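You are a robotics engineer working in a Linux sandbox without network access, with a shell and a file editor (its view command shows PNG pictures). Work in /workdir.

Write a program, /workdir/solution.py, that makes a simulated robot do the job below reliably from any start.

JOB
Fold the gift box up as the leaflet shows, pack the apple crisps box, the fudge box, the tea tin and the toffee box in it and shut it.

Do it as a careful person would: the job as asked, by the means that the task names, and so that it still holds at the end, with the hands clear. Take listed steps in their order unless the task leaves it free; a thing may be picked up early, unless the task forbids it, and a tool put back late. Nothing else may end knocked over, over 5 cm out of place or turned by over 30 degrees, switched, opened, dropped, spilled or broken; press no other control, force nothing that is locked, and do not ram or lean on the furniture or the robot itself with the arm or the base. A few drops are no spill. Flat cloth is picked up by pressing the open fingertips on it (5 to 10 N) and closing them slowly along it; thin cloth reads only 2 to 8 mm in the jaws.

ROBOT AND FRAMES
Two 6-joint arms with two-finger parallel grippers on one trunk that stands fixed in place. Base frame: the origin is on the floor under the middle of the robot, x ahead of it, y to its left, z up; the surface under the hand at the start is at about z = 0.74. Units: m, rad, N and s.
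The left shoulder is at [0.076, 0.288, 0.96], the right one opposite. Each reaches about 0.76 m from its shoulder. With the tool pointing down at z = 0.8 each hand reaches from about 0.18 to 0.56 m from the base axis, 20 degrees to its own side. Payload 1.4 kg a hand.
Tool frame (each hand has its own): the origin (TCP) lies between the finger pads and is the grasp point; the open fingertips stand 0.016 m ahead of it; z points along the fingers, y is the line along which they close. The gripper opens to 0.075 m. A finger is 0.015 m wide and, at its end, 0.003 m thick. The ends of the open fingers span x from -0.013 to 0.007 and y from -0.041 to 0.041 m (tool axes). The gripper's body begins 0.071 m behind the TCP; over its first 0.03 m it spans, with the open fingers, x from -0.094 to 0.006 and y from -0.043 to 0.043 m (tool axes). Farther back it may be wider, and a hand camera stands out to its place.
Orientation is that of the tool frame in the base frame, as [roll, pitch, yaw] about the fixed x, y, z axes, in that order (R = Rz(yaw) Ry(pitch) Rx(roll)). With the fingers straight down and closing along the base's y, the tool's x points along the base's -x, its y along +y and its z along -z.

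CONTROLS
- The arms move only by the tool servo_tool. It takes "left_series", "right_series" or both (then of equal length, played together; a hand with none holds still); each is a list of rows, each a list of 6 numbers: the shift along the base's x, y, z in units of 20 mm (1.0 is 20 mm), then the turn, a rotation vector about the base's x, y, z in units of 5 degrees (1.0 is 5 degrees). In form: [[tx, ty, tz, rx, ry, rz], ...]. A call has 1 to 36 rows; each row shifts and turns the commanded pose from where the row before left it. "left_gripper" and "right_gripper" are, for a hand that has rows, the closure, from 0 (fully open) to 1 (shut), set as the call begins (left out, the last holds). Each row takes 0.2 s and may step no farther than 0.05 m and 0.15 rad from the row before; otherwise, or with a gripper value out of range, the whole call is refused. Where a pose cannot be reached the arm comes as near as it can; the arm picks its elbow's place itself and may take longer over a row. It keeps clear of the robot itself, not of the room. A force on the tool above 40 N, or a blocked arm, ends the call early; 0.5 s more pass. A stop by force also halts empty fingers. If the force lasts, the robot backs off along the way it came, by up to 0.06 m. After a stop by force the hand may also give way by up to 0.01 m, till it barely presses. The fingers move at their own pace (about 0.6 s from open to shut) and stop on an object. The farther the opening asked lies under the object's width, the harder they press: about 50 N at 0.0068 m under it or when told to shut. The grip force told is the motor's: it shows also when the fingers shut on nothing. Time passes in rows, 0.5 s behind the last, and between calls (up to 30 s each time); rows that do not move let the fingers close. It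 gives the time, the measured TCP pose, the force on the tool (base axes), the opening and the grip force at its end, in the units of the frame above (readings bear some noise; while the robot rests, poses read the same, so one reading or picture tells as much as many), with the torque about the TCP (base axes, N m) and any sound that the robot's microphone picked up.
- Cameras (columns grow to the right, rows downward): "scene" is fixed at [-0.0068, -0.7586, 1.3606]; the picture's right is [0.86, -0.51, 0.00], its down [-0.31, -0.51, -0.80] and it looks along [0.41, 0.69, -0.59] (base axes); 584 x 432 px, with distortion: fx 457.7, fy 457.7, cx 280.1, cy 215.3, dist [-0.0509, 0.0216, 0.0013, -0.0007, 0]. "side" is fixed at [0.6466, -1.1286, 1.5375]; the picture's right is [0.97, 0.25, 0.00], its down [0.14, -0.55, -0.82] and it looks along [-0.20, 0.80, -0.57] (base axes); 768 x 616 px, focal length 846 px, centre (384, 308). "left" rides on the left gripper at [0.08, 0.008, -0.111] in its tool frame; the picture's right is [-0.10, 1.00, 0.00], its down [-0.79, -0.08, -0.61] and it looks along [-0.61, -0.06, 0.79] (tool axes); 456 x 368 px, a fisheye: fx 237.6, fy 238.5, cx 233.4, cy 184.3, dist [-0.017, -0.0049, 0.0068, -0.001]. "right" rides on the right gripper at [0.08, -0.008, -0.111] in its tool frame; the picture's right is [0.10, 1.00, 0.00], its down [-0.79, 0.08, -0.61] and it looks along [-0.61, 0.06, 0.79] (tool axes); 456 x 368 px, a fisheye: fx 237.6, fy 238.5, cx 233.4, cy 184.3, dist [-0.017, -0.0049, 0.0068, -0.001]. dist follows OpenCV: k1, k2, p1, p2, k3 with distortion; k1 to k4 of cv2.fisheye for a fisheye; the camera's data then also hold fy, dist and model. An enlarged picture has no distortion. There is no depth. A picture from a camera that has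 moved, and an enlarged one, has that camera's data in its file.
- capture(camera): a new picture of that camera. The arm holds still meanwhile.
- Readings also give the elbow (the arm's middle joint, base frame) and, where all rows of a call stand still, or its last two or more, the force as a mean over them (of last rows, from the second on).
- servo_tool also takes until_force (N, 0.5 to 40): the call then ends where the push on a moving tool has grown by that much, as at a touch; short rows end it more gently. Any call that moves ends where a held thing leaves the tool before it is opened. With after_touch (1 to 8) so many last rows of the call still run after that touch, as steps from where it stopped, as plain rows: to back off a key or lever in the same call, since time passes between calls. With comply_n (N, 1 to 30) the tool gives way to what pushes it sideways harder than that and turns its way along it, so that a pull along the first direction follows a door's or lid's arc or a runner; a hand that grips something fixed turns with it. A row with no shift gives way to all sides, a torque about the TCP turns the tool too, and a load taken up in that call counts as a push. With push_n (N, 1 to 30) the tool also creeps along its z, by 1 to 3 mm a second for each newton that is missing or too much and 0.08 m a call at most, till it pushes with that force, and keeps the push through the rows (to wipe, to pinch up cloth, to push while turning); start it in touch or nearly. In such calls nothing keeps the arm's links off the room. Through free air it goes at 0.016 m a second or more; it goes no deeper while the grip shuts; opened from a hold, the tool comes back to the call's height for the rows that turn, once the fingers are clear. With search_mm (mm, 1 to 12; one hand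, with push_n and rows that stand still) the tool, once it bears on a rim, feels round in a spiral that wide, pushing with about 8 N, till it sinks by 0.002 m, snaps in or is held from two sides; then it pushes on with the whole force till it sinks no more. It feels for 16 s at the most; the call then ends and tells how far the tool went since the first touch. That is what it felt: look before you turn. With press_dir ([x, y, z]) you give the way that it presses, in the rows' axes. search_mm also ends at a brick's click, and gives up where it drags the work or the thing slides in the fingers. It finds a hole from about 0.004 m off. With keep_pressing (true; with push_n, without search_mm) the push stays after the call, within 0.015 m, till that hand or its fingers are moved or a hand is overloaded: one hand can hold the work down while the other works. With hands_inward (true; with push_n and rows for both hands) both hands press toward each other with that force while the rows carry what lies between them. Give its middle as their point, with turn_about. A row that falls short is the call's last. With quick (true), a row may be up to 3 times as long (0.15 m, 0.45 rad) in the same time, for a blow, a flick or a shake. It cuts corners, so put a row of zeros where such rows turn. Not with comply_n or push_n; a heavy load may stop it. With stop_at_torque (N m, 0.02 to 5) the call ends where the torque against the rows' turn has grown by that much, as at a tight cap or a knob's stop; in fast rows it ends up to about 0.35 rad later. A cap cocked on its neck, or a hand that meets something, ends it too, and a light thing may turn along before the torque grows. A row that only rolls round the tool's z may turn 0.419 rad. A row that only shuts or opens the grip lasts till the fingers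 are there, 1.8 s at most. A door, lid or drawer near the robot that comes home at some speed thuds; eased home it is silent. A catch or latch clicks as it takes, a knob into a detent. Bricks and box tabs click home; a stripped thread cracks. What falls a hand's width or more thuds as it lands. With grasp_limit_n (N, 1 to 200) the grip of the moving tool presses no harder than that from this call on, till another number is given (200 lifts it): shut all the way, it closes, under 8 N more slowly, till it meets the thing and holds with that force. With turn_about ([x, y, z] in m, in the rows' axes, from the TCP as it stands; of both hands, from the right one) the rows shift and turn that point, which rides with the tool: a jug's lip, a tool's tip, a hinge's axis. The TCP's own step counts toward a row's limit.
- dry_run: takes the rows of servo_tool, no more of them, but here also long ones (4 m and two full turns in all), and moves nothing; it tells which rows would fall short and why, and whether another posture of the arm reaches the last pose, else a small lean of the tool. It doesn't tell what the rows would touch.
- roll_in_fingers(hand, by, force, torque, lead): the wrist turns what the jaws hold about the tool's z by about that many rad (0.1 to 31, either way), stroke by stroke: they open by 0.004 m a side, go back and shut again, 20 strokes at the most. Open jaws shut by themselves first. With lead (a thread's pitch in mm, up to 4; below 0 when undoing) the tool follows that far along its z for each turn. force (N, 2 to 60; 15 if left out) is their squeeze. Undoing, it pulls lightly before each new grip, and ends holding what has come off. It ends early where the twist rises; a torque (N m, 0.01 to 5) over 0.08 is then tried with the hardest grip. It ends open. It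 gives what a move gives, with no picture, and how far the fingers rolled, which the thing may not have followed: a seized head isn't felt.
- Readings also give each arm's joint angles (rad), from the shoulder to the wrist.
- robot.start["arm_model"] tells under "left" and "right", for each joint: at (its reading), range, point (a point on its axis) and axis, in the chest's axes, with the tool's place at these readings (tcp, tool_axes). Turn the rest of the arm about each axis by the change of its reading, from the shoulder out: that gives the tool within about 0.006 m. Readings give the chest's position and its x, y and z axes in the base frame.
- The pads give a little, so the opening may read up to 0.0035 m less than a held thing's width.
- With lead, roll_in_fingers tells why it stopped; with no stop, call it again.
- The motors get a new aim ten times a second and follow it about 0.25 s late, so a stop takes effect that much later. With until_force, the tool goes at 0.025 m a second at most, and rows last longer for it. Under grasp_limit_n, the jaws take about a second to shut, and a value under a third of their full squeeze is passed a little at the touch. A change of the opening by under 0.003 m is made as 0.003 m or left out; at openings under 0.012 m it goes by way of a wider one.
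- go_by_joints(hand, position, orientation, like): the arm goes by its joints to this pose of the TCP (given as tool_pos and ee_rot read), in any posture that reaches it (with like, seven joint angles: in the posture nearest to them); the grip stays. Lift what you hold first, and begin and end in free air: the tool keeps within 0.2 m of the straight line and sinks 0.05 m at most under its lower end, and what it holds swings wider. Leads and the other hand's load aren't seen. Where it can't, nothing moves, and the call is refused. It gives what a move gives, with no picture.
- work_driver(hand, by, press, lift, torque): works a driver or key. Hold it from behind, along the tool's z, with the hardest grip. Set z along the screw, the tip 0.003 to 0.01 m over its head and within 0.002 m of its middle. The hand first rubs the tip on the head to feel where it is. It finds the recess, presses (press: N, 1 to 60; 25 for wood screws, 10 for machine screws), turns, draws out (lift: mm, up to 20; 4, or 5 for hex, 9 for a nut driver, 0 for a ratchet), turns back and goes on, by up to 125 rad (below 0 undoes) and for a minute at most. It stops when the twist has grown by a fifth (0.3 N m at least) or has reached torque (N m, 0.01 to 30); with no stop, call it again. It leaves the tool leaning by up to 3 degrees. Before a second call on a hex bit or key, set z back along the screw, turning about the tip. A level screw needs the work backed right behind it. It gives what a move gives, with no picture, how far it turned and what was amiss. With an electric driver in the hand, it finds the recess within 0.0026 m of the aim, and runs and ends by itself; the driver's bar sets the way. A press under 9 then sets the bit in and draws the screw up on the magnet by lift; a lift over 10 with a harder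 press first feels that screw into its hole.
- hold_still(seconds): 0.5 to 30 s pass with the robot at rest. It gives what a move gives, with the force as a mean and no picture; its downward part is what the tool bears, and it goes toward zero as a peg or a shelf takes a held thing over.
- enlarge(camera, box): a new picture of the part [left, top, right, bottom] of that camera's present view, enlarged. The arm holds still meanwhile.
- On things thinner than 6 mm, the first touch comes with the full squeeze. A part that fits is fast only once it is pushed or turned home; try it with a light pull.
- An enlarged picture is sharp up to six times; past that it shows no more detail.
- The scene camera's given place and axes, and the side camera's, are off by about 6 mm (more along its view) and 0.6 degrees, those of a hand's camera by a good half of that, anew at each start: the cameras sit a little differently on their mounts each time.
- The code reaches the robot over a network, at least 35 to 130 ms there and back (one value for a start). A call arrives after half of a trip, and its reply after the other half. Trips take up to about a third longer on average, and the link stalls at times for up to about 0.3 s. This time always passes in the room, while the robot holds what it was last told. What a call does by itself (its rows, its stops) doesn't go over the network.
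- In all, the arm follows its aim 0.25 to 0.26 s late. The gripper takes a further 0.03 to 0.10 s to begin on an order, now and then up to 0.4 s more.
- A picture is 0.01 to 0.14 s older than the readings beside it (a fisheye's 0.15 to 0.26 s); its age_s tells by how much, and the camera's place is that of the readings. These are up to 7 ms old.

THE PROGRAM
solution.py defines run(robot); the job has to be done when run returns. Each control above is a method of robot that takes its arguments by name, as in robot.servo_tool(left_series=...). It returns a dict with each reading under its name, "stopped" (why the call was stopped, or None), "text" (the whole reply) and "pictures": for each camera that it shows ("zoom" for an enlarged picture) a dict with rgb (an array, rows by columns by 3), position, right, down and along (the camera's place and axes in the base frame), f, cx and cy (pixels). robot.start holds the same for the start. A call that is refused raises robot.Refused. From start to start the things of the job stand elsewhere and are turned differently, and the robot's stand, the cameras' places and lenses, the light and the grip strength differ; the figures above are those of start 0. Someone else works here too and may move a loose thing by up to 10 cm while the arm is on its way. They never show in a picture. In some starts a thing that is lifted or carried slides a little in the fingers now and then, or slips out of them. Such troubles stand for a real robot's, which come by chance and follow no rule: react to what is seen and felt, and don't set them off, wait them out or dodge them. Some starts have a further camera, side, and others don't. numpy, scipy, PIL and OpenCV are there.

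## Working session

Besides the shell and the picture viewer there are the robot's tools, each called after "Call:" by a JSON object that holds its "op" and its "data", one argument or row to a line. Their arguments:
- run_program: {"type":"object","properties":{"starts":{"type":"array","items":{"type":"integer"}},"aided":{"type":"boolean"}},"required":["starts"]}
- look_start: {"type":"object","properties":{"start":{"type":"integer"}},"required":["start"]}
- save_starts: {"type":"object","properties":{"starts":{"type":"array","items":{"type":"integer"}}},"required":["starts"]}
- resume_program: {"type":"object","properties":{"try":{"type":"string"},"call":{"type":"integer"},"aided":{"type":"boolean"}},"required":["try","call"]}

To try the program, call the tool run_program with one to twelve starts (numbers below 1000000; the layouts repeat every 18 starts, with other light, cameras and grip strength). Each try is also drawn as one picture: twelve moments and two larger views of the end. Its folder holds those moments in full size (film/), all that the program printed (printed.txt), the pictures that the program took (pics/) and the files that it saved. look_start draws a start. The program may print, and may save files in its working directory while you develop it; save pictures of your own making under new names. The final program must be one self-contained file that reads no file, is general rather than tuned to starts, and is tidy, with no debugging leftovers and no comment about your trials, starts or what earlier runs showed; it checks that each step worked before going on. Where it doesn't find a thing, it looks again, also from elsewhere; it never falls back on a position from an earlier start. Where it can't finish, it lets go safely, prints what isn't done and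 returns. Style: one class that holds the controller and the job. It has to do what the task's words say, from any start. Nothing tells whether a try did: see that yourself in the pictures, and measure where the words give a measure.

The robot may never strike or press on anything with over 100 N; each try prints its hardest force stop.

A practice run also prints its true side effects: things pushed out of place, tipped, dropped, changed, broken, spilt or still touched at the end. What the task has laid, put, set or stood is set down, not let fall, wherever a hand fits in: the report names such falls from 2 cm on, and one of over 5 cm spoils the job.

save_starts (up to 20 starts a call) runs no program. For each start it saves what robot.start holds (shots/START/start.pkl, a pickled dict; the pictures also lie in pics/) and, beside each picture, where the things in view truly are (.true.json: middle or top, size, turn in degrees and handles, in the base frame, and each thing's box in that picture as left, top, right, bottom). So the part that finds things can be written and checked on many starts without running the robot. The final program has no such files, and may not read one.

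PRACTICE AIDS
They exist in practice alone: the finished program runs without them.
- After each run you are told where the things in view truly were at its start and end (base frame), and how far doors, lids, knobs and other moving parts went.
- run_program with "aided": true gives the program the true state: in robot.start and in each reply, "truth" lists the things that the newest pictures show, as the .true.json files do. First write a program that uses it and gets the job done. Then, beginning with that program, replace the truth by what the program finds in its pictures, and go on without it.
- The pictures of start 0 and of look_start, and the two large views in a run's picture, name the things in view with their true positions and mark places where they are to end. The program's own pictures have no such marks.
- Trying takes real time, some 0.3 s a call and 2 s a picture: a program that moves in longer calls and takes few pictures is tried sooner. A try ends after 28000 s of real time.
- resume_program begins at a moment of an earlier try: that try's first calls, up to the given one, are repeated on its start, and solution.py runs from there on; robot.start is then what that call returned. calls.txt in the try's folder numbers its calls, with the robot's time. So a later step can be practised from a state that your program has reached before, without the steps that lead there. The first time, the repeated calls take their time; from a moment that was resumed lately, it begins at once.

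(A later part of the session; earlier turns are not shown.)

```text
  [905] fit r n 264 403 0 0.6 moved -5 1 2.1  | err -1.8 2.3 -0.1 bw=90 fw=89 rbe=90 rfe=90 riw=87 row=90 rwt=92
  seen toffee box 0.4147472
  [908] packed: bw=90 fw=89 rbe=90 rfe=90 riw=87 row=90 rwt=92 | err -2 2 -0.1 tilt 0 gaps 74.7 74.7
== pack_items  call 909  t=1411
  [913] fit l n 509 404 1 0.7 moved 1 0 0.1 lid=1(0) | err -3.2 2.1 -0.2 lbe=90 lfe=90 liw=101 low=90 lwt=78 rwt=92
  [922] fit r n 639 404 4 1.5 moved -1 4 0.8 lid=1(0) | err -2.2 -1.6 -1.0 bw=90 lbe=90 lfe=90 liw=101 low=90 lwt=78
  [929] wings: lfe=90 liw=101 llw=95 low=90 lwt=78 rfe=90 riw=87 rlw=94 row=90 rwt=92 | err 0 0 -0.5 tilt 0 gaps 2.1 2.1
  [935] fit r n 259 434 -1 0.7 moved -1 -1 0.7 lid=51(0) | err 1.4 1.4 -1.2 bw=91 fw=90 lbe=90 lfe=90 lid=51 liw=101 llw=95 low=90 lwt=78 tf=-6
  [938] lid held: fw=90 lbe=90 lfe=90 lid=51 liw=101 llw=95 low=90 lwt=78 rlw=88 tf=-6 | err 1 1 -1.2 tilt 0 gaps 2.1 63.9
  [943] propped: fw=90 lbe=90 lfe=90 lid=49 liw=101 llw=89 low=90 lwt=78 rlw=88 tf=2 | err 3 -15 -5.2 tilt 0 gaps 0.0 63.9
  [950] flap: fw=90 lfe=90 liw=101 llw=89 low=90 lwt=78 rfe=90 rlw=89 rwt=92 tf=2 | err 3 -16 -5.2 tilt 0 gaps 0.0 37.8
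  [954] carried: fw=90 lfe=90 lid=88 lwt=78 rfe=90 riw=87 rlw=89 row=90 rwt=92 | err 16 -7 -1.2 tilt 0 gaps 0.0 37.5
  [959] shut: lfe=90 lid=70 liw=101 llw=89 low=90 lwt=78 rfe=90 rlw=89 rwt=92 | err 4 -11 -7.2 tilt 0 gaps 0.0 59.7
  [963] fit r n 233 437 -12 -5.5 moved 3 -11 -6.3 lid=71(1) | err 1.1 0.2 -0.9 bw=91 fw=90 lid=70 rbe=90 rfe=90 riw=87 rlw=89 row=90 rwt=92
  [969] fit r n 239 439 -12 -5.3 moved 2 -0 0.2 lid=72(0) | err 1.1 -0.5 -0.1 bw=91 fw=90 lid=71 rbe=90 rfe=90 riw=87 rlw=89 row=90 rwt=92
  [975] fit r n 246 440 -13 -5.2 moved 1 -1 0.1 lid=72(0) | err 0.4 0.1 -0.2 bw=91 fw=90 lid=71 rbe=90 rfe=90 riw=87 rlw=89 row=90 rwt=92
Traceback (most recent call last):
  File "solution.py", line 1656, in go
    getattr(s, name)(*args)
    ~~~~~~~~~~~~~~~~^^^^^^^
  File "solution.py", line 1502, in shut_lid
    raise RuntimeError('the lid did not stay shut')
RuntimeError: the lid did not stay shut

  [979] failed: fw=90 lid=71 llw=89 lwt=78 rfe=90 riw=87 rlw=89 row=90 rwt=92 | err 1 0 -0.2 tilt 0 gaps 0.0 0.0

start 11: the program ran to its end; ended at 652 s after 356 calls; force stops 0; side effects: gift box right back ear is still touched; picture: runs/099_start11/film.png
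truly, at the start (base frame, m): gift box middle [0.311, -0.088, 0.741], turned -97.0 degrees; apple crisps box middle [0.386, 0.217, 0.755], turned -125.0 degrees; gift box inside top [0.315, -0.088, 0.743], turned -97.0 degrees; fudge box middle [0.515, 0.294, 0.753], turned -150.0 degrees; tea tin middle [0.402, -0.431, 0.756], turned -115.0 degrees; toffee box middle [0.519, -0.364, 0.752], turned -163.0 degrees; gift box left wall top middle [0.332, 0.081, 0.741], turned to 0.0 degrees (shut 90.0, open 0.0); gift box left inner wall middle [0.336, 0.115, 0.741], turned to 0.0 degrees (shut 90.0, open 0.0); gift box left outer wall middle [0.327, 0.046, 0.741], turned to 0.0 degrees (shut 90.0, open 0.0); gift box right outer wall middle [0.294, -0.222, 0.741], turned to 0.0 degrees (shut 90.0, open 0.0); gift box right wall top middle [0.289, -0.256, 0.741], turned to 0.0 degrees (shut 90.0, open 0.0); gift box right back ear middle [0.386, -0.226, 0.741], turned to 0.0 degrees (shut 90.0, open 0.0); gift box right inner wall middle [0.285, -0.29, 0.741], turned to 0.0 degrees (shut 90.0, open 0.0); gift box left front ear middle [0.235, 0.05, 0.741], turned to -0.0 degrees (shut 90.0, open 0.0); gift box left back ear middle [0.417, 0.027, 0.741], turned to 0.0 degrees (shut 90.0, open 0.0); gift box right front ear middle [0.204, -0.203, 0.741], turned to -0.0 degrees (shut 90.0, open 0.0)
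truly, at the end (base frame, m): gift box middle [0.42, -0.024, 0.741], turned -89.0 degrees; apple crisps box middle [0.312, 0.447, 0.755], turned 126.0 degrees; gift box inside top [0.424, -0.024, 0.743], turned -89.0 degrees; fudge box middle [0.419, 0.44, 0.753], turned 125.0 degrees; tea tin middle [0.402, -0.431, 0.756], turned -115.0 degrees; toffee box middle [0.306, -0.472, 0.752], turned -125.0 degrees; gift box right back ear middle [0.454, -0.122, 0.771], turned to 93.2 degrees (shut 90.0, open 0.0); gift box right front ear middle [0.382, -0.124, 0.776], turned to 90.1 degrees (shut 90.0, open 0.0); gift box right outer wall middle [0.421, -0.159, 0.742], turned to 0.8 degrees (shut 90.0, open 0.0); gift box right wall top middle [0.422, -0.193, 0.742], turned to -0.0 degrees (shut 90.0, open 0.0); gift box right lid wing middle [0.481, -0.138, 0.865], turned to 0.0 degrees (shut 90.0, open 0.0); gift box left inner wall middle [0.418, 0.175, 0.761], turned to -1.0 degrees (shut 90.0, open 0.0); gift box back wall middle [0.481, -0.023, 0.773], turned to 91.5 degrees (shut 90.0, open 0.0); gift box right inner wall middle [0.422, -0.228, 0.743], turned to 0.0 degrees (shut 90.0, open 0.0); gift box front wall middle [0.354, -0.024, 0.772], turned to 80.7 degrees (shut 90.0, open 0.0); gift box left wall top middle [0.419, 0.146, 0.743], turned to 31.0 degrees (shut 90.0, open 0.0)
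truly, parts that move: gift box left wall top turns from 90 (shut) to 0 (open) degrees: 0 at the start, 0 to 77.9 on the way, 31 at the end; gift box left inner wall turns from 90 (shut) to 0 (open) degrees: 0 at the start, -2.1 to 13.2 on the way, -1 at the end; gift box left outer wall turns from 90 (shut) to 0 (open) degrees: 0 at the start, -12.4 to 7.1 on the way, -0 at the end; gift box right outer wall turns from 90 (shut) to 0 (open) degrees: 0 at the start, 0 to 5.5 on the way, 0.8 at the end; gift box right wall top turns from 90 (shut) to 0 (open) degrees: 0 at the start, 0 to 0 on the way, -0 at the end; gift box right back ear turns from 90 (shut) to 0 (open) degrees: 0 at the start, 0 to 172 on the way, 93.2 at the end; gift box right inner wall turns from 90 (shut) to 0 (open) degrees: 0 at the start, 0 to 0 on the way, 0 at the end; gift box left front ear turns from 90 (shut) to 0 (open) degrees: -0 at the start, -77.1 to 172 on the way, 89.5 at the end
27 lbe=87
  [264] overfolded: bw=43 fw=161 lbe=87 lfe=-77 rbe=92 rfe=-77 | err -0 -3 -0.5 tilt 0 gaps 0.0 39.2
    at r tip [  2.  -58.8  26. ] F [-4.7 -1.5 20.2] gap 39.2
  [269] fit r n 160 439 -24 -8.7 moved 2 -3 -0.4 front=89(0) | err -2.3 -0.5 -0.1 bw=43 fw=89 lbe=87 lfe=-39 rbe=92 rfe=-39
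== front_wall  call 270  t=498
  [275] fit r n 181 437 -23 -8.6 moved -2 2 0.1  | err 0.1 -2.1 -0.3 bw=43 fw=89 lbe=87 lfe=-39 rbe=92 rfe=-39
  [280] tucked: bw=43 fw=90 lbe=87 lfe=-39 rbe=92 rfe=172 | err 0 -2 -0.3 tilt 0 gaps 0.0 5.2
  [287] fit l n 107 436 -23 -7.7 moved -1 -0 0.8  | err 0.8 -1.9 -1.1 bw=42 fw=82 lbe=87 lfe=-39 rbe=92 rfe=90
  [292] tucked: bw=42 fw=90 lbe=87 lfe=172 rbe=92 rfe=90 | err 1 -2 -1.1 tilt 0 gaps 4.8 0.0
== front_ears  call 294  t=556
  [297] fit l n 117 437 -18 -10.2 moved 1 5 -2.5 back=43(0) | err -0.3 -6.8 1.4 fw=81 lbe=87 lfe=90 rbe=92 rfe=90
  [304] stroke: bw=79 fw=81 lbe=77 lfe=90 rfe=90 | err 25 -17 12.2 tilt 1 gaps 2.2 0.0
  [307] fit r n 279 439 -17 12.5 moved 24 -17 12.5 back=80(0) | err 0.2 0.4 -0.4 bw=79 fw=81 lbe=77 lfe=90 rfe=90
  [316] stroke: bw=92 fw=81 lfe=90 rbe=93 rfe=90 | err -7 -6 3.2 tilt 0 gaps 26.3 2.2
  [319] fit l n 262 410 -5 3.3 moved -5 -5 3.3  | err -2.8 -0.8 -0.1 bw=92 fw=81 rbe=93 rfe=90
  [323] under: bw=92 rbe=93 rfe=90 row=6 | err -5 -3 -1.1 tilt 5 gaps 55.9 2.2
  [326] side up: bw=91 lfe=90 liw=13 low=7 lwt=42 rbe=92 rfe=90 | err -2 2 -1.1 tilt 0 gaps 55.9 2.2
  [332] fit l n 234 413 -24 1.4 moved 7 -15 -1.9  | err -1.7 0.3 -0.2 bw=92 fw=81 lid=-2 rbe=94 rfe=90
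  [336] under: bw=92 liw=4 lwt=66 rbe=94 rfe=90 row=3 | err -3 -2 -0.2 tilt 3 gaps 56.2 2.2
  [339] side up: bw=92 lfe=90 liw=5 low=5 lwt=59 rbe=94 rfe=90 | err -2 2 -0.2 tilt 0 gaps 56.2 2.6
  [345] fit l n 232 413 -26 1.3 moved 0 2 -0.2  | err -2.9 0.2 -0.1 bw=92 fw=81 rbe=94 rfe=90
  [349] under: bw=92 low=-2 lwt=32 rbe=94 rfe=90 row=4 | err -3 -1 -0.1 tilt 4 gaps 55.9 2.2
  [352] side up: bw=92 lfe=90 liw=5 low=5 lwt=58 rbe=93 rfe=90 | err -2 0 -0.1 tilt 0 gaps 55.9 2.2
Traceback (most recent call last):
  File "solution.py", line 1656, in go
    getattr(s, name)(*args)
    ~~~~~~~~~~~~~~~~^^^^^^^
  File "solution.py", line 1187, in prepare_sides
    self.crease_side(hand)
    ~~~~~~~~~~~~~~~~^^^^^^
  File "solution.py", line 1164, in crease_side
    raise RuntimeError('a side panel could not be lifted')
RuntimeError: a side panel could not be lifted

  [356] failed: bw=92 fw=81 lwt=31 rbe=93 rfe=90 | err -2 0 -0.1 tilt 0 gaps 55.9 2.2

start 12: the program ran to its end; ended at 1123 s after 674 calls; force stops 1, the hardest at 72 N; side effects: none; picture: runs/099_start12/film.png
truly, at the start (base frame, m): gift box middle [0.255, 0.02, 0.741], turned -95.0 degrees; apple crisps box middle [0.466, 0.319, 0.755], turned -37.0 degrees; gift box inside top [0.259, 0.02, 0.743], turned -95.0 degrees; fudge box middle [0.405, 0.22, 0.753], turned -168.0 degrees; tea tin middle [0.362, -0.265, 0.756], turned -65.0 degrees; toffee box middle [0.541, -0.244, 0.752], turned 104.0 degrees; gift box right back ear middle [0.335, -0.115, 0.741], turned to 0.0 degrees (shut 90.0, open 0.0); gift box right outer wall middle [0.243, -0.114, 0.741], turned to 0.0 degrees (shut 90.0, open 0.0); gift box right wall top middle [0.24, -0.149, 0.741], turned to 0.0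 degrees (shut 90.0, open 0.0); gift box right inner wall middle [0.237, -0.183, 0.741], turned to 0.0 degrees (shut 90.0, open 0.0); gift box right lid wing middle [0.429, -0.112, 0.741], turned to 0.0 degrees (shut 90.0, open 0.0); gift box back wall middle [0.348, 0.012, 0.741], turned to -0.0 degrees (shut 90.0, open 0.0); gift box left back ear middle [0.358, 0.139, 0.741], turned to 0.0 degrees (shut 90.0, open 0.0); gift box left outer wall middle [0.268, 0.155, 0.741], turned to 0.0 degrees (shut 90.0, open 0.0); gift box left wall top middle [0.271, 0.189, 0.741], turned to 0.0 degrees (shut 90.0, open 0.0); gift box right front ear middle [0.152, -0.098, 0.741], turned to -0.0 degrees (shut 90.0, open 0.0)
truly, at the end (base frame, m): gift box middle [0.434, -0.005, 0.741], turned -90.0 degrees; apple crisps box middle [0.47, 0.039, 0.758], turned 90.0 degrees; gift box inside top [0.438, -0.005, 0.743], turned -90.0 degrees; fudge box middle [0.472, -0.039, 0.756], turned 90.0 degrees; tea tin middle [0.417, -0.049, 0.759], turned -88.0 degrees; toffee box middle [0.418, 0.027, 0.755], turned 90.0 degrees; gift box right wall top middle [0.433, -0.105, 0.805], turned to 81.6 degrees (shut 90.0, open 0.0); gift box right front ear middle [0.399, -0.105, 0.772], turned to 89.5 degrees (shut 90.0, open 0.0); gift box left wall top middle [0.435, 0.095, 0.805], turned to 89.9 degrees (shut 90.0, open 0.0); gift box left front ear middle [0.4, 0.095, 0.772], turned to 89.5 degrees (shut 90.0, open 0.0); gift box right outer wall middle [0.433, -0.109, 0.773], turned to 89.6 degrees (shut 90.0, open 0.0); gift box left outer wall middle [0.435, 0.099, 0.773], turned to 89.6 degrees (shut 90.0, open 0.0); gift box right inner wall middle [0.433, -0.101, 0.774],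 turned to 97.7 degrees (shut 90.0, open 0.0); gift box right lid wing middle [0.434, -0.097, 0.779], turned to 89.0 degrees (shut 90.0, open 0.0); gift box left inner wall middle [0.435, 0.091, 0.774], turned to 89.5 degrees (shut 90.0, open 0.0); gift box left lid wing middle [0.435, 0.087, 0.779], turned to 89.0 degrees (shut 90.0, open 0.0)
truly, parts that move: gift box right back ear turns from 90 (shut) to 0 (open) degrees: 0 at the start, 0 to 172 on the way, 89.6 at the end; gift box right outer wall turns from 90 (shut) to 0 (open) degrees: 0 at the start, 0 to 90.4 on the way, 89.6 at the end; gift box right wall top turns from 90 (shut) to 0 (open) degrees: 0 at the start, 0 to 99.7 on the way, 81.6 at the end; gift box right inner wall turns from 90 (shut) to 0 (open) degrees: 0 at the start, -1.3 to 110.4 on the way, 97.7 at the end; gift box right lid wing turns from 90 (shut) to 0 (open) degrees: 0 at the start, -1.9 to 92.3 on the way, 89 at the end; gift box back wall turns from 90 (shut) to 0 (open) degrees: -0 at the start, -0.1 to 92.2 on the way, 91.2 at the end; gift box left back ear turns from 90 (shut) to 0 (open) degrees: 0 at the start, 0 to 172 on the way, 89.6 at the end; gift box left outer wall turns from 90 (shut) to 0 (open) degrees: 0 at the start, 0 to 90.4 on the way, 89.6 at the end
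8
    down r tip [-21.9 -43.9  21.9] F [1.1 0.  1.3] gap 43.8
  [585] fit r n 209 409 -16 -0.5 moved -9 -4 -0.4  | err -1.2 1.3 -1.1 bw=90 fw=89 rbe=90 rfe=90 riw=98 row=90 rwt=82
  seen tea tin 0.23705119
  [588] packed: bw=90 fw=89 rbe=90 rfe=90 riw=98 row=90 rwt=82 | err -1 1 -1.1 tilt 0 gaps 75.0 74.8
  [592] sight toffee box misfit 0.017 [ 406. -477.   55.] true [0.403, -0.477, 0.752] 56.0 0 gaps 75.0 74.8
  [595] sight toffee box misfit 0.012 [ 406. -477.   55.] true [0.403, -0.477, 0.752] 56.0 0 gaps 75.0 74.8
  [603] sight toffee box misfit 0.015 [ 407. -476.   55.] true [0.404, -0.478, 0.752] 56.0 0 gaps 75.0 39.8
  [611] set down: bw=90 fw=89 lbe=90 lfe=90 liw=100 low=90 lwt=80 rfe=90 riw=98 | err -3 1 -0.1 tilt 0 gaps 75.0 39.7
    down r tip [-20.4  35.9  17.8] F [1.4 0.2 1.8] gap 39.7
  [616] fit r n 237 405 -15 1.1 moved -4 1 1.6  | err -0.1 0.5 -0.8 bw=90 fw=89 rbe=90 rfe=90 riw=98 row=90 rwt=82
  seen toffee box 0.36524904
  [619] packed: bw=90 fw=89 rbe=90 rfe=90 riw=98 row=90 rwt=82 | err -0 1 -0.8 tilt 0 gaps 75.0 74.6
== pack_items  call 620  t=1028
  [624] fit l n 628 405 -18 0.4 moved -1 -3 -0.8 lid=-0(0) | err 0.7 3.5 -0.0 lbe=90 liw=100 low=90 lwt=80 row=90 rwt=82
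  [632] fit r n 511 408 -12 1.3 moved 3 6 0.9 lid=1(0) | err -2.4 -3.0 -0.9 bw=90 lbe=90 lfe=90 liw=100 low=90 lwt=80
  [638] wings: lfe=90 liw=100 llw=96 low=90 lwt=80 rfe=90 riw=98 rlw=92 row=90 rwt=82 | err 0 -4 -1.6 tilt 0 gaps 2.0 2.2
  [644] fit r n 264 434 -2 -0.7 moved -1 -2 -0.7 lid=51(0) | err 2.4 -1.4 0.0 bw=91 fw=90 lbe=90 lfe=90 lid=50 liw=100 llw=95 low=90 lwt=80 tf=-6
  [647] lid held: fw=90 lbe=90 lfe=90 lid=50 liw=100 llw=95 low=90 lwt=80 rlw=88 tf=-6 | err 2 -1 0.0 tilt 0 gaps 2.0 63.8
  [652] propped: fw=90 lbe=90 lfe=90 lid=48 liw=100 llw=88 low=90 lwt=80 rlw=88 | err 3 -2 -1.0 tilt 0 gaps 0.0 64.0
  !! call 658 servo_tool stopped in row 3 (right hand): the held thing left the tool; the commanded pose is now the measured one []
  [660] flap: lbe=90 lfe=90 lid=51 liw=90 llw=89 low=90 lwt=90 rlw=88 rwt=82 tf=119 | err 5 -2 0.0 tilt 0 gaps 0.0 37.4
  [664] carried: fw=90 lfe=90 lid=76 lwt=90 rfe=90 riw=98 rlw=89 row=90 rwt=82 tf=108 | err 5 -1 0.0 tilt 0 gaps 0.0 36.4
  [669] shut: lbe=90 lfe=90 lid=91 liw=90 llw=89 low=90 lwt=90 rfe=90 rlw=89 rwt=82 | err 5 -1 0.0 tilt 0 gaps 0.0 59.9
  [673] fit r n 432 438 -0 -0.8 moved 4 2 -0.2 lid=87(0) | err 1.8 -3.1 0.2 bw=91 fw=89 lid=91 rbe=90 rfe=90 riw=98 rlw=89 row=90 rwt=82 tf=89
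== shut_lid  call 674  t=1123

start 13: the program ran to its end; ended at 733 s after 415 calls; force stops 0; side effects: gift box is still touched; picture: runs/099_start13/film.png
truly, at the start (base frame, m): gift box middle [0.403, -0.163, 0.741], turned -69.0 degrees; apple crisps box middle [0.571, 0.125, 0.755], turned 60.0 degrees; gift box inside top [0.406, -0.161, 0.743], turned -69.0 degrees; fudge box middle [0.545, 0.253, 0.753], turned -4.0 degrees; tea tin middle [0.561, -0.486, 0.756], turned -70.0 degrees; toffee box middle [0.579, -0.338, 0.752], turned -58.0 degrees; gift box front wall middle [0.316, -0.196, 0.741], turned to 0.0 degrees (shut 90.0, open 0.0); gift box right front ear middle [0.363, -0.315, 0.741], turned to -0.0 degrees (shut 90.0, open 0.0); gift box right outer wall middle [0.452, -0.289, 0.741], turned to 0.0 degrees (shut 90.0, open 0.0); gift box right wall top middle [0.464, -0.321, 0.741], turned to 0.0 degrees (shut 90.0, open 0.0); gift box left front ear middle [0.271, -0.077, 0.741], turned to -0.0 degrees (shut 90.0, open 0.0); gift box right inner wall middle [0.477, -0.353, 0.741], turned to 0.0 degrees (shut 90.0, open 0.0); gift box left outer wall middle [0.354, -0.037, 0.741], turned to 0.0 degrees (shut 90.0, open 0.0); gift box back wall middle [0.489, -0.129, 0.741], turned to -0.0 degrees (shut 90.0, open 0.0); gift box right back ear middle [0.534, -0.248, 0.741], turned to 0.0 degrees (shut 90.0, open 0.0); gift box left wall top middle [0.341, -0.005, 0.741], turned to 0.0 degrees (shut 90.0, open 0.0)
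truly, at the end (base frame, m): gift box middle [0.456, -0.015, 0.741], turned -97.0 degrees; apple crisps box middle [0.451, 0.442, 0.755], turned -55.0 degrees; gift box inside top [0.46, -0.016, 0.743], turned -97.0 degrees; fudge box middle [0.347, 0.441, 0.753], turned -57.0 degrees; tea tin middle [0.48, -0.464, 0.756], turned -126.0 degrees; toffee box middle [0.343, -0.437, 0.752], turned -125.0 degrees; gift box right front ear middle [0.405, -0.109, 0.775], turned to 90.8 degrees (shut 90.0, open 0.0); gift box left outer wall middle [0.473, 0.118, 0.742], turned to 0.1 degrees (shut 90.0, open 0.0); gift box front wall middle [0.391, -0.007, 0.773], turned to 82.7 degrees (shut 90.0, open 0.0); gift box left back ear middle [0.532, 0.078, 0.782], turned to 85.0 degrees (shut 90.0, open 0.0); gift box back wall middle [0.539, -0.026, 0.764], turned to 44.5 degrees (shut 90.0, open 0.0); gift box left front ear middle [0.392, 0.117, 0.77], turned to -32.4 degrees (shut 90.0, open 0.0); gift box right outer wall middle [0.438, -0.149, 0.742], turned to 0.1 degrees (shut 90.0, open 0.0); gift box left wall top middle [0.478, 0.153, 0.742], turned to 0.2 degrees (shut 90.0, open 0.0); gift box right back ear middle [0.506, -0.122, 0.782], turned to 91.1 degrees (shut 90.0, open 0.0); gift box right wall top middle [0.434, -0.184, 0.742], turned to 0.1 degrees (shut 90.0, open 0.0)
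truly, parts that move: gift box front wall turns from 90 (shut) to 0 (open) degrees: 0 at the start, 0 to 161.2 on the way, 82.7 at the end; gift box right front ear turns from 90 (shut) to 0 (open) degrees: -0 at the start, -78.1 to 172 on the way, 90.8 at the end; gift box right outer wall turns from 90 (shut) to 0 (open) degrees: 0 at the start, 0 to 2 on the way, 0.1 at the end; gift box right wall top turns from 90 (shut) to 0 (open) degrees: 0 at the start, 0 to 0.1 on the way, 0.1 at the end; gift box left front ear turns from 90 (shut) to 0 (open) degrees: -0 at the start, -78.1 to 0.3 on the way, -32.4 at the end; gift box right inner wall turns from 90 (shut) to 0 (open) degrees: 0 at the start, 0 to 0.1 on the way, 0.1 at the end; gift box left outer wall turns from 90 (shut) to 0 (open) degrees: 0 at the start, 0 to 0.8 on the way, 0.1 at the end; gift box back wall turns from 90 (shut) to 0 (open) degrees: -0 at the start, -0.2 to 92.2 on the way, 44.5 at the end
.9 0.7 0.0 lbe=88 rbe=86
== back_ears  call 306  t=532
  [309] fit r n 207 388 -10 0.3 moved 3 1 -0.3  | err -4.6 0.4 0.3 lbe=88 rbe=90
  [317] stroke: bw=45 lbe=88 rbe=91 | err -13 -2 0.6 tilt 1 gaps 0.0 2.0
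  [320] fit l n 94 426 -15 -9.0 moved 2 -5 1.0 back=51(1) | err -15.2 3.2 -0.3 bw=45 lbe=88 rbe=91
  [330] stroke: bw=88 lbe=88 rbe=91 | err 2 -7 2.6 tilt 0 gaps 2.0 26.0
  [333] fit r n 168 427 -16 -7.3 moved 3 -6 2.7 back=88(0) | err -0.2 -1.8 -0.1 bw=88 lbe=88 rbe=91
  [342] stroke: bw=92 lbe=87 rbe=93 | err 3 -4 2.6 tilt 2 gaps 26.0 2.0
  [349] fit r n 223 426 -11 -9.0 moved 2 -1 1.0 back=46(0) | err -2.0 0.8 0.6 bw=46 lbe=87 rbe=91
== back_wall  call 350  t=598
  [353] fit l n 178 430 -9 -9.3 moved 4 2 -0.3 back=46(0) | err -5.7 -1.6 0.9 bw=46 lbe=87 rbe=91
  [360] fit r n 198 427 -10 -8.3 moved -3 -1 1.0  | err 0.2 -1.4 -0.1 bw=46 lbe=89
  [363] tipped: bw=41 fw=65 lbe=92 rbe=91 row=2 | err -30 0 -2.1 tilt 66 gaps 2.0 0.0
    at l tip [-41.1  95.  139.2] F [ 2.7 -0.3 -0.2] gap 2.0
  [372] fit r n 180 452 -21 -5.6 moved 25 -11 2.7 front=30(1) | err -1.2 -3.0 0.2 bw=45 fw=31 lbe=85
  [379] overfolded: bw=45 fw=161 lbe=85 lfe=-78 rbe=91 rfe=-78 | err -1 -3 0.2 tilt 0 gaps 0.0 39.5
    at r tip [ -4.3 -57.1  23.7] F [-6.7 -3.2 25.7] gap 39.5
  [384] fit r n 169 453 -24 -6.1 moved 1 -3 -0.5 front=91(0) | err -2.1 -0.5 0.7 bw=45 fw=90 lbe=85 lfe=-40 rbe=91 rfe=-40
== front_wall  call 385  t=681
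  [390] fit r n 192 450 -23 -5.7 moved -3 1 0.3  | err 0.7 -1.1 0.4 bw=45 fw=90 lbe=85 lfe=-40 rbe=91 rfe=-40
  [395] tucked: bw=45 fw=90 lbe=85 lfe=-40 rfe=172 | err 3 -0 1.4 tilt 0 gaps 0.0 2.0
  [399] fit r n 138 452 -24 -4.8 moved 3 -1 0.9  | err 0.2 0.6 0.4 bw=45 fw=82 lbe=85 lfe=-40 rbe=91 rfe=91
  [404] tucked: bw=45 fw=90 lbe=85 lfe=-40 rfe=97 | err 0 1 0.4 tilt 0 gaps 0.0 0.0
  [408] fit r n 142 452 -23 -6.1 moved -0 1 -1.3  | err -0.6 1.8 0.7 bw=45 fw=83 lbe=85 lfe=-35 rbe=91 rfe=91
  [413] tucked: bw=45 fw=90 lbe=85 lfe=-35 rfe=107 | err -1 2 0.7 tilt 0 gaps 0.0 0.0
Traceback (most recent call last):
  File "solution.py", line 1656, in go
    getattr(s, name)(*args)
    ~~~~~~~~~~~~~~~~^^^^^^^
  File "solution.py", line 1104, in front_ears
    self.tuck_front_ear(hand)
    ~~~~~~~~~~~~~~~~~~~^^^^^^
  File "solution.py", line 1097, in tuck_front_ear
    raise RuntimeError('a front ear could not be folded in')
RuntimeError: a front ear could not be folded in

  [415] failed: bw=44 fw=83 lbe=85 lfe=-32 rbe=91 rfe=91 | err -3 4 -0.3 tilt 0 gaps 0.0 34.0

start 15: the program ran to its end; ended at 444 s after 259 calls; force stops 0; side effects: none; picture: runs/099_start15/film.png
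truly, at the start (base frame, m): gift box middle [0.427, 0.019, 0.741], turned -99.0 degrees; apple crisps box middle [0.644, 0.348, 0.755], turned -29.0 degrees; gift box inside top [0.431, 0.019, 0.743], turned -99.0 degrees; fudge box middle [0.605, 0.253, 0.753], turned -41.0 degrees; tea tin middle [0.444, -0.318, 0.756], turned 88.0 degrees; toffee box middle [0.575, -0.278, 0.752], turned 3.0 degrees; gift box right front ear middle [0.317, -0.092, 0.741], turned to -0.0 degrees (shut 90.0, open 0.0); gift box front wall middle [0.336, 0.034, 0.741], turned to 0.0 degrees (shut 90.0, open 0.0); gift box right outer wall middle [0.407, -0.114, 0.741], turned to 0.0 degrees (shut 90.0, open 0.0); gift box right wall top middle [0.401, -0.148, 0.741], turned to 0.0 degrees (shut 90.0, open 0.0); gift box right inner wall middle [0.396, -0.182, 0.741], turned to 0.0 degrees (shut 90.0, open 0.0); gift box right back ear middle [0.498, -0.121, 0.741], turned to 0.0 degrees (shut 90.0, open 0.0); gift box left front ear middle [0.357, 0.16, 0.741], turned to -0.0 degrees (shut 90.0, open 0.0); gift box back wall middle [0.519, 0.005, 0.741], turned to -0.0 degrees (shut 90.0, open 0.0); gift box left outer wall middle [0.448, 0.153, 0.741], turned to 0.0 degrees (shut 90.0, open 0.0); gift box left inner wall middle [0.459, 0.221, 0.741], turned to 0.0 degrees (shut 90.0, open 0.0)
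truly, at the end (base frame, m): gift box middle [0.427, 0.019, 0.741], turned -99.0 degrees; apple crisps box middle [0.472, 0.456, 0.755], turned -54.0 degrees; gift box inside top [0.431, 0.019, 0.743], turned -99.0 degrees; fudge box middle [0.368, 0.454, 0.753], turned 126.0 degrees; tea tin middle [0.372, -0.431, 0.756], turned 60.0 degrees; toffee box middle [0.575, -0.278, 0.752], turned 3.0 degrees; gift box right inner wall middle [0.396, -0.182, 0.741], turned to 0.0 degrees (shut 90.0, open 0.0); gift box left inner wall middle [0.459, 0.221, 0.741], turned to 0.0 degrees (shut 90.0, open 0.0); gift box left front ear middle [0.357, 0.16, 0.741], turned to -0.0 degrees (shut 90.0, open 0.0); gift box right wall top middle [0.401, -0.148, 0.741], turned to 0.0 degrees (shut 90.0, open 0.0); gift box left wall top middle [0.454, 0.187, 0.741], turned to 0.0 degrees (shut 90.0, open 0.0); gift box right outer wall middle [0.407, -0.114, 0.741], turned to 0.0 degrees (shut 90.0, open 0.0); gift box left outer wall middle [0.448, 0.153, 0.741], turned to 0.0 degrees (shut 90.0, open 0.0); gift box right front ear middle [0.317, -0.092, 0.741], turned to -0.0 degrees (shut 90.0, open 0.0); gift box right back ear middle [0.498, -0.121, 0.741], turned to 0.0 degrees (shut 90.0, open 0.0); gift box left back ear middle [0.538, 0.131, 0.741], turned to 0.0 degrees (shut 90.0, open 0.0)
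truly, parts that move: gift box right front ear turns from 90 (shut) to 0 (open) degrees: -0 at the start, -0 to -0 on the way, -0 at the end; gift box front wall turns from 90 (shut) to 0 (open) degrees: 0 at the start, 0 to 0 on the way, 0 at the end; gift box right outer wall turns from 90 (shut) to 0 (open) degrees: 0 at the start, 0 to 0 on the way, 0 at the end; gift box right wall top turns from 90 (shut) to 0 (open) degrees: 0 at the start, 0 to 0 on the way, 0 at the end; gift box right inner wall turns from 90 (shut) to 0 (open) degrees: 0 at the start, 0 to 0 on the way, 0 at the end; gift box right back ear turns from 90 (shut) to 0 (open) degrees: 0 at the start, 0 to 0 on the way, 0 at the end; gift box left front ear turns from 90 (shut) to 0 (open) degrees: -0 at the start, -0 to -0 on the way, -0 at the end; gift box back wall turns from 90 (shut) to 0 (open) degrees: -0 at the start, -0 to -0 on the way, -0 at the end
 0.752] 3.0 0 gaps 75.0 74.7
  [243] sight toffee box misfit 0.024 [ 573. -284.  183.] true [0.575, -0.278, 0.752] 3.0 0 gaps 75.0 74.7
  [244] sight toffee box misfit 0.024 [ 573. -284.  183.] true [0.575, -0.278, 0.752] 3.0 0 gaps 75.0 74.7
  [247] sight toffee box misfit inf [ 573. -284.  183.] true [0.575, -0.278, 0.752] 3.0 0 gaps 75.0 74.7
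  [249] sight toffee box misfit 0.023 [ 573. -284.  183.] true [0.575, -0.278, 0.752] 3.0 0 gaps 75.0 74.7
  [249] sight toffee box misfit 0.023 [ 573. -284.  183.] true [0.575, -0.278, 0.752] 3.0 0 gaps 75.0 74.7
  [249] sight toffee box misfit 0.023 [ 573. -284.  183.] true [0.575, -0.278, 0.752] 3.0 0 gaps 75.0 74.7
  [250] sight toffee box misfit 0.023 [ 573. -284.  183.] true [0.575, -0.278, 0.752] 3.0 0 gaps 75.0 74.7
  [250] sight toffee box misfit 0.023 [ 573. -284.  183.] true [0.575, -0.278, 0.752] 3.0 0 gaps 75.0 74.7
  [250] sight toffee box misfit 0.023 [ 573. -284.  183.] true [0.575, -0.278, 0.752] 3.0 0 gaps 75.0 74.7
  [251] sight toffee box misfit 0.023 [ 573. -284.  183.] true [0.575, -0.278, 0.752] 3.0 0 gaps 75.0 74.7
  [254] sight toffee box misfit inf [ 573. -284.  183.] true [0.575, -0.278, 0.752] 3.0 0 gaps 75.0 74.7
  [256] sight toffee box misfit 0.023 [ 573. -284.  183.] true [0.575, -0.278, 0.752] 3.0 0 gaps 75.0 74.7
  [256] sight toffee box misfit 0.023 [ 573. -284.  183.] true [0.575, -0.278, 0.752] 3.0 0 gaps 75.0 74.7
  [256] sight toffee box misfit 0.023 [ 573. -284.  183.] true [0.575, -0.278, 0.752] 3.0 0 gaps 75.0 74.7
  [257] sight toffee box misfit 0.023 [ 573. -284.  183.] true [0.575, -0.278, 0.752] 3.0 0 gaps 75.0 74.7
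  [257] sight toffee box misfit 0.023 [ 573. -284.  183.] true [0.575, -0.278, 0.752] 3.0 0 gaps 75.0 74.7
  [257] sight toffee box misfit 0.023 [ 573. -284.  183.] true [0.575, -0.278, 0.752] 3.0 0 gaps 75.0 74.7
  [258] sight toffee box misfit 0.023 [ 573. -284.  183.] true [0.575, -0.278, 0.752] 3.0 0 gaps 75.0 74.7
Traceback (most recent call last):
  File "solution.py", line 1656, in go
    getattr(s, name)(*args)
    ~~~~~~~~~~~~~~~~^^^^^^^
  File "solution.py", line 842, in clear_table
    self.park(name)
    ~~~~~~~~~^^^^^^
  File "solution.py", line 819, in park
    offset, tool = self.pick(hand, name)
                   ~~~~~~~~~^^^^^^^^^^^^
  File "solution.py", line 807, in pick
    raise RuntimeError('the %s could not be picked up' % name)
RuntimeError: the toffee box could not be picked up

  [259] failed:  | err 0 0 -0.0 tilt 0 gaps 75.0 74.7

start 16: the program ran to its end; ended at 1114 s after 648 calls; force stops 0; side effects: none; picture: runs/099_start16/film.png
truly, at the start (base frame, m): gift box middle [0.248, 0.049, 0.741], turned -69.0 degrees; apple crisps box middle [0.44, 0.392, 0.755], turned 29.0 degrees; gift box inside top [0.252, 0.051, 0.743], turned -69.0 degrees; fudge box middle [0.281, 0.407, 0.753], turned 106.0 degrees; tea tin middle [0.544, -0.263, 0.756], turned 13.0 degrees; toffee box middle [0.259, -0.307, 0.752], turned -44.0 degrees; gift box left lid wing middle [0.379, 0.224, 0.741], turned to 0.0 degrees (shut 90.0, open 0.0); gift box left back ear middle [0.287, 0.201, 0.741], turned to 0.0 degrees (shut 90.0, open 0.0); gift box lid middle [0.42, 0.116, 0.741], turned to -0.0 degrees (shut 90.0, open 0.0); gift box back wall middle [0.335, 0.083, 0.741], turned to -0.0 degrees (shut 90.0, open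 0.0); gift box left outer wall middle [0.199, 0.175, 0.741], turned to 0.0 degrees (shut 90.0, open 0.0); gift box left wall top middle [0.186, 0.207, 0.741], turned to 0.0 degrees (shut 90.0, open 0.0); gift box tuck flap middle [0.502, 0.148, 0.741], turned to -0.0 degrees (shut 90.0, open 0.0); gift box left inner wall middle [0.174, 0.239, 0.741], turned to 0.0 degrees (shut 90.0, open 0.0); gift box right lid wing middle [0.463, 0.009, 0.741], turned to 0.0 degrees (shut 90.0, open 0.0); gift box left front ear middle [0.116, 0.135, 0.741], turned to -0.0 degrees (shut 90.0, open 0.0)
truly, at the end (base frame, m): gift box middle [0.44, 0.0, 0.741], turned -90.0 degrees; apple crisps box middle [0.476, 0.045, 0.758], turned -90.0 degrees; gift box inside top [0.444, 0.0, 0.743], turned -90.0 degrees; fudge box middle [0.479, -0.031, 0.756], turned -90.0 degrees; tea tin middle [0.423, -0.042, 0.759], turned 89.0 degrees; toffee box middle [0.423, 0.035, 0.755], turned 89.0 degrees; gift box left wall top middle [0.44, 0.1, 0.804], turned to 93.0 degrees (shut 90.0, open 0.0); gift box right wall top middle [0.44, -0.101, 0.805], turned to 82.2 degrees (shut 90.0, open 0.0); gift box right front ear middle [0.406, -0.101, 0.772], turned to 89.5 degrees (shut 90.0, open 0.0); gift box left outer wall middle [0.44, 0.103, 0.773], turned to 89.6 degrees (shut 90.0, open 0.0); gift box right outer wall middle [0.44, -0.104, 0.773], turned to 89.6 degrees (shut 90.0, open 0.0); gift box left inner wall middle [0.44, 0.096, 0.773], turned to 86.4 degrees (shut 90.0, open 0.0); gift box left lid wing middle [0.44, 0.092, 0.779], turned to 89.0 degrees (shut 90.0, open 0.0); gift box right inner wall middle [0.44, -0.097, 0.774], turned to 97.0 degrees (shut 90.0, open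 0.0); gift box right lid wing middle [0.441, -0.093, 0.779], turned to 89.0 degrees (shut 90.0, open 0.0); gift box left back ear middle [0.473, 0.1, 0.771], turned to 89.6 degrees (shut 90.0, open 0.0)
truly, parts that move: gift box left lid wing turns from 90 (shut) to 0 (open) degrees: 0 at the start, -4.8 to 94.1 on the way, 89 at the end; gift box left back ear turns from 90 (shut) to 0 (open) degrees: 0 at the start, 0 to 172 on the way, 89.6 at the end; gift box lid turns from 90 (shut) to 0 (open) degrees: -0 at the start, -3.3 to 91 on the way, 91 at the end; gift box back wall turns from 90 (shut) to 0 (open) degrees: -0 at the start, -0 to 92.2 on the way, 91.2 at the end; gift box left outer wall turns from 90 (shut) to 0 (open) degrees: 0 at the start, 0 to 90.3 on the way, 89.6 at the end; gift box left wall top turns from 90 (shut) to 0 (open) degrees: 0 at the start, 0 to 93.3 on the way, 93 at the end; gift box tuck flap turns from 90 (shut) to 0 (open) degrees: -0 at the start, -4.5 to 112.7 on the way, 88.6 at the end; gift box left inner wall turns from 90 (shut) to 0 (open) degrees: 0 at the start, -0.8 to 110.6 on the way, 86.4 at the end
2 tilt 0 gaps 74.7 44.0
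    down r tip [-19.1 -42.9  21.5] F [ 0.1 -0.1  0.6] gap 44.0
  [560] fit r n 189 410 -5 0.2 moved -4 -3 0.1  | err -1.5 1.4 -0.9 bw=90 fw=89 rbe=90 rfe=90 riw=97 row=90 rwt=82
  seen tea tin 0.24640639
  [563] packed: bw=90 fw=89 rbe=90 rfe=90 riw=97 row=90 rwt=82 | err -1 1 -0.9 tilt 0 gaps 74.7 75.0
  [567] sight toffee box misfit 0.022 [ 299. -444.   55.] true [0.301, -0.444, 0.752] 55.0 0 gaps 74.7 75.0
  [570] sight toffee box misfit 0.014 [ 299. -443.   55.] true [0.301, -0.444, 0.752] 55.0 0 gaps 74.7 75.0
  [577] sight toffee box misfit 0.015 [ 298. -442.   56.] true [0.299, -0.443, 0.752] 55.0 0 gaps 74.7 39.5
  [585] set down: bw=90 fw=89 lbe=90 lfe=90 liw=90 low=90 lwt=90 rfe=90 riw=97 | err -2 1 0.1 tilt 0 gaps 74.7 39.5
    down r tip [-18.   37.8  15.8] F [1.6 0.4 1.5] gap 39.5
  [590] fit r n 207 408 -6 0.6 moved -2 -1 0.5  | err -2.4 3.1 -0.4 bw=90 fw=89 rbe=90 rfe=90 riw=97 row=90 rwt=82
  seen toffee box 0.44122905
  [593] packed: bw=90 fw=89 rbe=90 rfe=90 riw=97 row=90 rwt=82 | err -2 3 -0.4 tilt 0 gaps 74.7 75.0
== pack_items  call 594  t=1018
  [598] fit l n 639 406 -6 -0.3 moved -2 -0 -0.9 lid=-0(0) | err -0.8 3.2 0.5 lbe=90 liw=90 low=90 lwt=90 row=90 rwt=82
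  [606] fit r n 626 408 -1 0.9 moved 2 5 1.2 lid=0(0) | err -2.4 -1.8 -0.7 bw=90 lbe=90 lfe=90 liw=90 low=90 lwt=90
  [612] wings: lfe=90 liw=90 llw=94 low=90 lwt=90 rfe=90 riw=97 rlw=94 row=90 rwt=82 | err -1 3 -0.7 tilt 0 gaps 2.0 2.0
  [618] fit r n 249 433 3 0.2 moved -2 3 0.2 lid=50(0) | err 1.8 0.5 0.1 bw=91 fw=89 lbe=90 lfe=90 lid=49 liw=90 llw=94 low=90 lwt=90 tf=-4
  [621] lid held: fw=89 lbe=90 lfe=90 lid=49 liw=90 llw=94 low=90 lwt=90 rlw=88 tf=-4 | err 2 0 0.1 tilt 0 gaps 2.0 64.0
  [626] propped: fw=89 lbe=90 lfe=90 lid=48 liw=90 llw=88 low=90 lwt=90 rlw=88 | err 2 0 0.1 tilt 0 gaps 0.0 63.8
  !! call 630 servo_tool stopped in row 2 (right hand): the held thing left the tool; the commanded pose is now the measured one []
  [634] flap: lbe=90 lfe=90 lid=53 liw=87 llw=88 low=90 lwt=93 rlw=88 rwt=82 tf=112 | err 5 1 0.1 tilt 0 gaps 0.0 37.7
  [638] carried: fw=90 lfe=90 lid=75 lwt=93 rfe=90 riw=97 rlw=89 row=90 rwt=82 tf=103 | err 5 2 0.1 tilt 0 gaps 0.0 37.0
  [643] shut: lbe=90 lfe=90 lid=91 liw=86 llw=89 low=90 lwt=93 rfe=90 rlw=89 rwt=82 | err 4 2 0.1 tilt 0 gaps 0.0 60.2
  [647] fit r n 442 436 5 0.5 moved 3 2 0.3 lid=87(0) | err 0.4 -0.2 -0.2 bw=91 fw=89 lid=91 rbe=90 rfe=90 riw=97 rlw=89 row=90 rwt=82 tf=89
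== shut_lid  call 648  t=1114

start 17: the program ran to its end; ended at 988 s after 691 calls; force stops 0; side effects: gift box right front ear is still touched; gift box right back ear is still touched; picture: runs/099_start17/film.png
truly, at the start (base frame, m): gift box middle [0.305, 0.053, 0.741], turned -94.0 degrees; apple crisps box middle [0.312, 0.455, 0.755], turned -164.0 degrees; gift box inside top [0.309, 0.053, 0.743], turned -94.0 degrees; fudge box middle [0.474, 0.261, 0.753], turned -81.0 degrees; tea tin middle [0.39, -0.176, 0.756], turned 65.0 degrees; toffee box middle [0.351, -0.291, 0.752], turned 168.0 degrees; gift box right outer wall middle [0.295, -0.081, 0.741], turned to 0.0 degrees (shut 90.0, open 0.0); gift box right wall top middle [0.292, -0.116, 0.741], turned to 0.0 degrees (shut 90.0, open 0.0); gift box left outer wall middle [0.314, 0.188, 0.741], turned to 0.0 degrees (shut 90.0, open 0.0); gift box left back ear middle [0.405, 0.174, 0.741], turned to 0.0 degrees (shut 90.0, open 0.0); gift box left wall top middle [0.317, 0.223, 0.741], turned to 0.0 degrees (shut 90.0, open 0.0); gift box right back ear middle [0.387, -0.08, 0.741], turned to 0.0 degrees (shut 90.0, open 0.0); gift box right inner wall middle [0.29, -0.15, 0.741], turned to 0.0 degrees (shut 90.0, open 0.0); gift box left inner wall middle [0.319, 0.257, 0.741], turned to 0.0 degrees (shut 90.0, open 0.0); gift box right front ear middle [0.204, -0.067, 0.741], turned to -0.0 degrees (shut 90.0, open 0.0); gift box left front ear middle [0.222, 0.187, 0.741], turned to -0.0 degrees (shut 90.0, open 0.0)
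truly, at the end (base frame, m): gift box middle [0.404, 0.004, 0.741], turned -88.0 degrees; apple crisps box middle [0.312, 0.455, 0.755], turned -164.0 degrees; gift box inside top [0.408, 0.004, 0.743], turned -88.0 degrees; fudge box middle [0.422, 0.441, 0.753], turned 126.0 degrees; tea tin middle [0.403, -0.472, 0.756], turned 54.0 degrees; toffee box middle [0.299, -0.441, 0.752], turned -126.0 degrees; gift box right outer wall middle [0.407, -0.124, 0.762], turned to 39.8 degrees (shut 90.0, open 0.0); gift box right front ear middle [0.373, -0.098, 0.771], turned to 88.0 degrees (shut 90.0, open 0.0); gift box right back ear middle [0.44, -0.096, 0.771], turned to 88.1 degrees (shut 90.0, open 0.0); gift box right wall top middle [0.408, -0.148, 0.785], turned to 41.7 degrees (shut 90.0, open 0.0); gift box right inner wall middle [0.408, -0.153, 0.819], turned to 0.3 degrees (shut 90.0, open 0.0); gift box right lid wing middle [0.468, -0.11, 0.865], turned to -1.3 degrees (shut 90.0, open 0.0); gift box front wall middle [0.343, 0.002, 0.773], turned to 91.4 degrees (shut 90.0, open 0.0); gift box back wall middle [0.464, 0.006, 0.773], turned to 91.3 degrees (shut 90.0, open 0.0); gift box left lid wing middle [0.461, 0.121, 0.865], turned to -1.5 degrees (shut 90.0, open 0.0); gift box left wall top middle [0.399, 0.146, 0.795], turned to 43.3 degrees (shut 90.0, open 0.0)
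truly, parts that move: gift box right outer wall turns from 90 (shut) to 0 (open) degrees: 0 at the start, 0 to 86.5 on the way, 39.8 at the end; gift box right wall top turns from 90 (shut) to 0 (open) degrees: 0 at the start, 0 to 110.1 on the way, 41.7 at the end; gift box left outer wall turns from 90 (shut) to 0 (open) degrees: 0 at the start, 0 to 90.4 on the way, 89 at the end; gift box left back ear turns from 90 (shut) to 0 (open) degrees: 0 at the start, 0 to 172 on the way, 89.6 at the end; gift box left wall top turns from 90 (shut) to 0 (open) degrees: 0 at the start, 0 to 112.3 on the way, 43.3 at the end; gift box right back ear turns from 90 (shut) to 0 (open) degrees: 0 at the start, 0 to 172 on the way, 88.1 at the end; gift box right inner wall turns from 90 (shut) to 0 (open) degrees: 0 at the start, -1.7 to 6.9 on the way, 0.3 at the end; gift box left inner wall turns from 90 (shut) to 0 (open) degrees: 0 at the start, -1.8 to 116.1 on the way, 68.2 at the end
gap 13.3
  [664] pressed 26: lbe=90 lfe=90 liw=107 low=90 lwt=70 rbe=88 rfe=88 row=41 rwt=42 | err -1 -0 -0.3 tilt 0 gaps 13.7 2.2
    at l tip [-48.8 101.3  64.6] F [-4.1 -0.4 27.5] gap 13.7
  [666] squeezed: lbe=90 lfe=90 liw=108 low=90 lwt=69 rbe=88 rfe=88 row=41 rwt=42 | err -2 -0 -0.3 tilt 1 gaps 13.0 2.2
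    at l tip [ 16.7 100.3  19.3] F [ 1.3 -1.1 -1.2] gap 13.0
0.7
  [670] squeezed: lbe=90 lfe=90 liw=111 low=90 lwt=69 rbe=88 rfe=88 row=40 rwt=42 | err -4 3 -0.3 tilt 0 gaps 9.0 2.2
    at l tip [ 15.2 103.3  21.2] F [-0.3  1.1  0.2] gap 9.0
12.7
  [672] pressed 6: lbe=90 lfe=90 liw=111 low=90 lwt=69 rbe=88 rfe=88 row=40 rwt=42 | err -3 3 -0.3 tilt 0 gaps 9.2 2.2
    at l tip [-48.7 103.6  70.2] F [-5.9  3.8 10.4] gap 9.2
  [674] pressed 11: lbe=90 lfe=90 liw=111 low=90 lwt=69 rbe=88 rfe=88 row=40 rwt=42 | err -3 3 -0.3 tilt 0 gaps 9.2 2.2
    at l tip [-49.4 103.4  69. ] F [-2.5  1.9 16. ] gap 9.2
  [676] pressed 16: lbe=90 lfe=90 liw=111 low=90 lwt=69 rbe=88 rfe=88 row=40 rwt=42 | err -3 3 -0.3 tilt 0 gaps 9.2 2.2
    at l tip [-50.1 103.5  68.3] F [-3.6  2.1 24.1] gap 9.2
  [678] pressed 16: lbe=90 lfe=90 liw=101 low=89 lwt=72 rbe=88 rfe=88 row=40 rwt=42 | err -3 3 -0.3 tilt 0 gaps 15.3 2.2
    at l tip [-49.5 102.1  67.8] F [-4.   2.5 23.4] gap 15.3
  [680] pressed 21: lbe=90 lfe=90 liw=101 low=90 lwt=72 rbe=88 rfe=88 row=40 rwt=42 | err -3 3 -0.3 tilt 0 gaps 15.3 2.2
    at l tip [-48.9 101.3  66.9] F [-6.5  3.5 24.1] gap 15.3
  [682] pressed 26: lbe=90 lfe=90 liw=106 low=90 lwt=70 rbe=88 rfe=88 row=40 rwt=42 | err -3 3 -0.3 tilt 0 gaps 13.9 2.2
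    at l tip [-42.9 101.1  65.8] F [-4.3  0.7 25.9] gap 13.9
  !! call 683 servo_tool stopped in row 7 (left hand): the held thing left the tool; the commanded pose is now the measured one []
  [686] latched 0: lbe=90 lfe=90 liw=99 low=89 lwt=68 rbe=88 rfe=88 row=40 rwt=42 | err -5 2 1.7 tilt 0 gaps 30.0 2.2
  [690] fit l n 264 406 5 2.1 moved -3 0 1.6  | err -1.7 0.1 0.1 bw=91 fw=91 lwt=43 rbe=88 rfe=88 row=40 rwt=42
Traceback (most recent call last):
  File "solution.py", line 1656, in go
    getattr(s, name)(*args)
    ~~~~~~~~~~~~~~~~^^^^^^^
  File "solution.py", line 1322, in roll_sides
    self.close_side(first)
    ~~~~~~~~~~~~~~~^^^^^^^
  File "solution.py", line 1301, in close_side
    raise RuntimeError('the tabs of a side wall did not click')
RuntimeError: the tabs of a side wall did not click

  [691] failed: bw=91 fw=91 lwt=43 rbe=88 rfe=88 row=40 rwt=42 | err -2 0 0.1 tilt 0 gaps 75.0 2.2
```

```bash
cd /workdir; ls runs | tail -14
```

```text
097_start16
098_start16
099_start1
099_start10
099_start11
099_start12
099_start13
099_start15
099_start16
099_start17
099_start2
099_start3
099_start4
099_start6
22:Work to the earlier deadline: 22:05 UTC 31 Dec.
```

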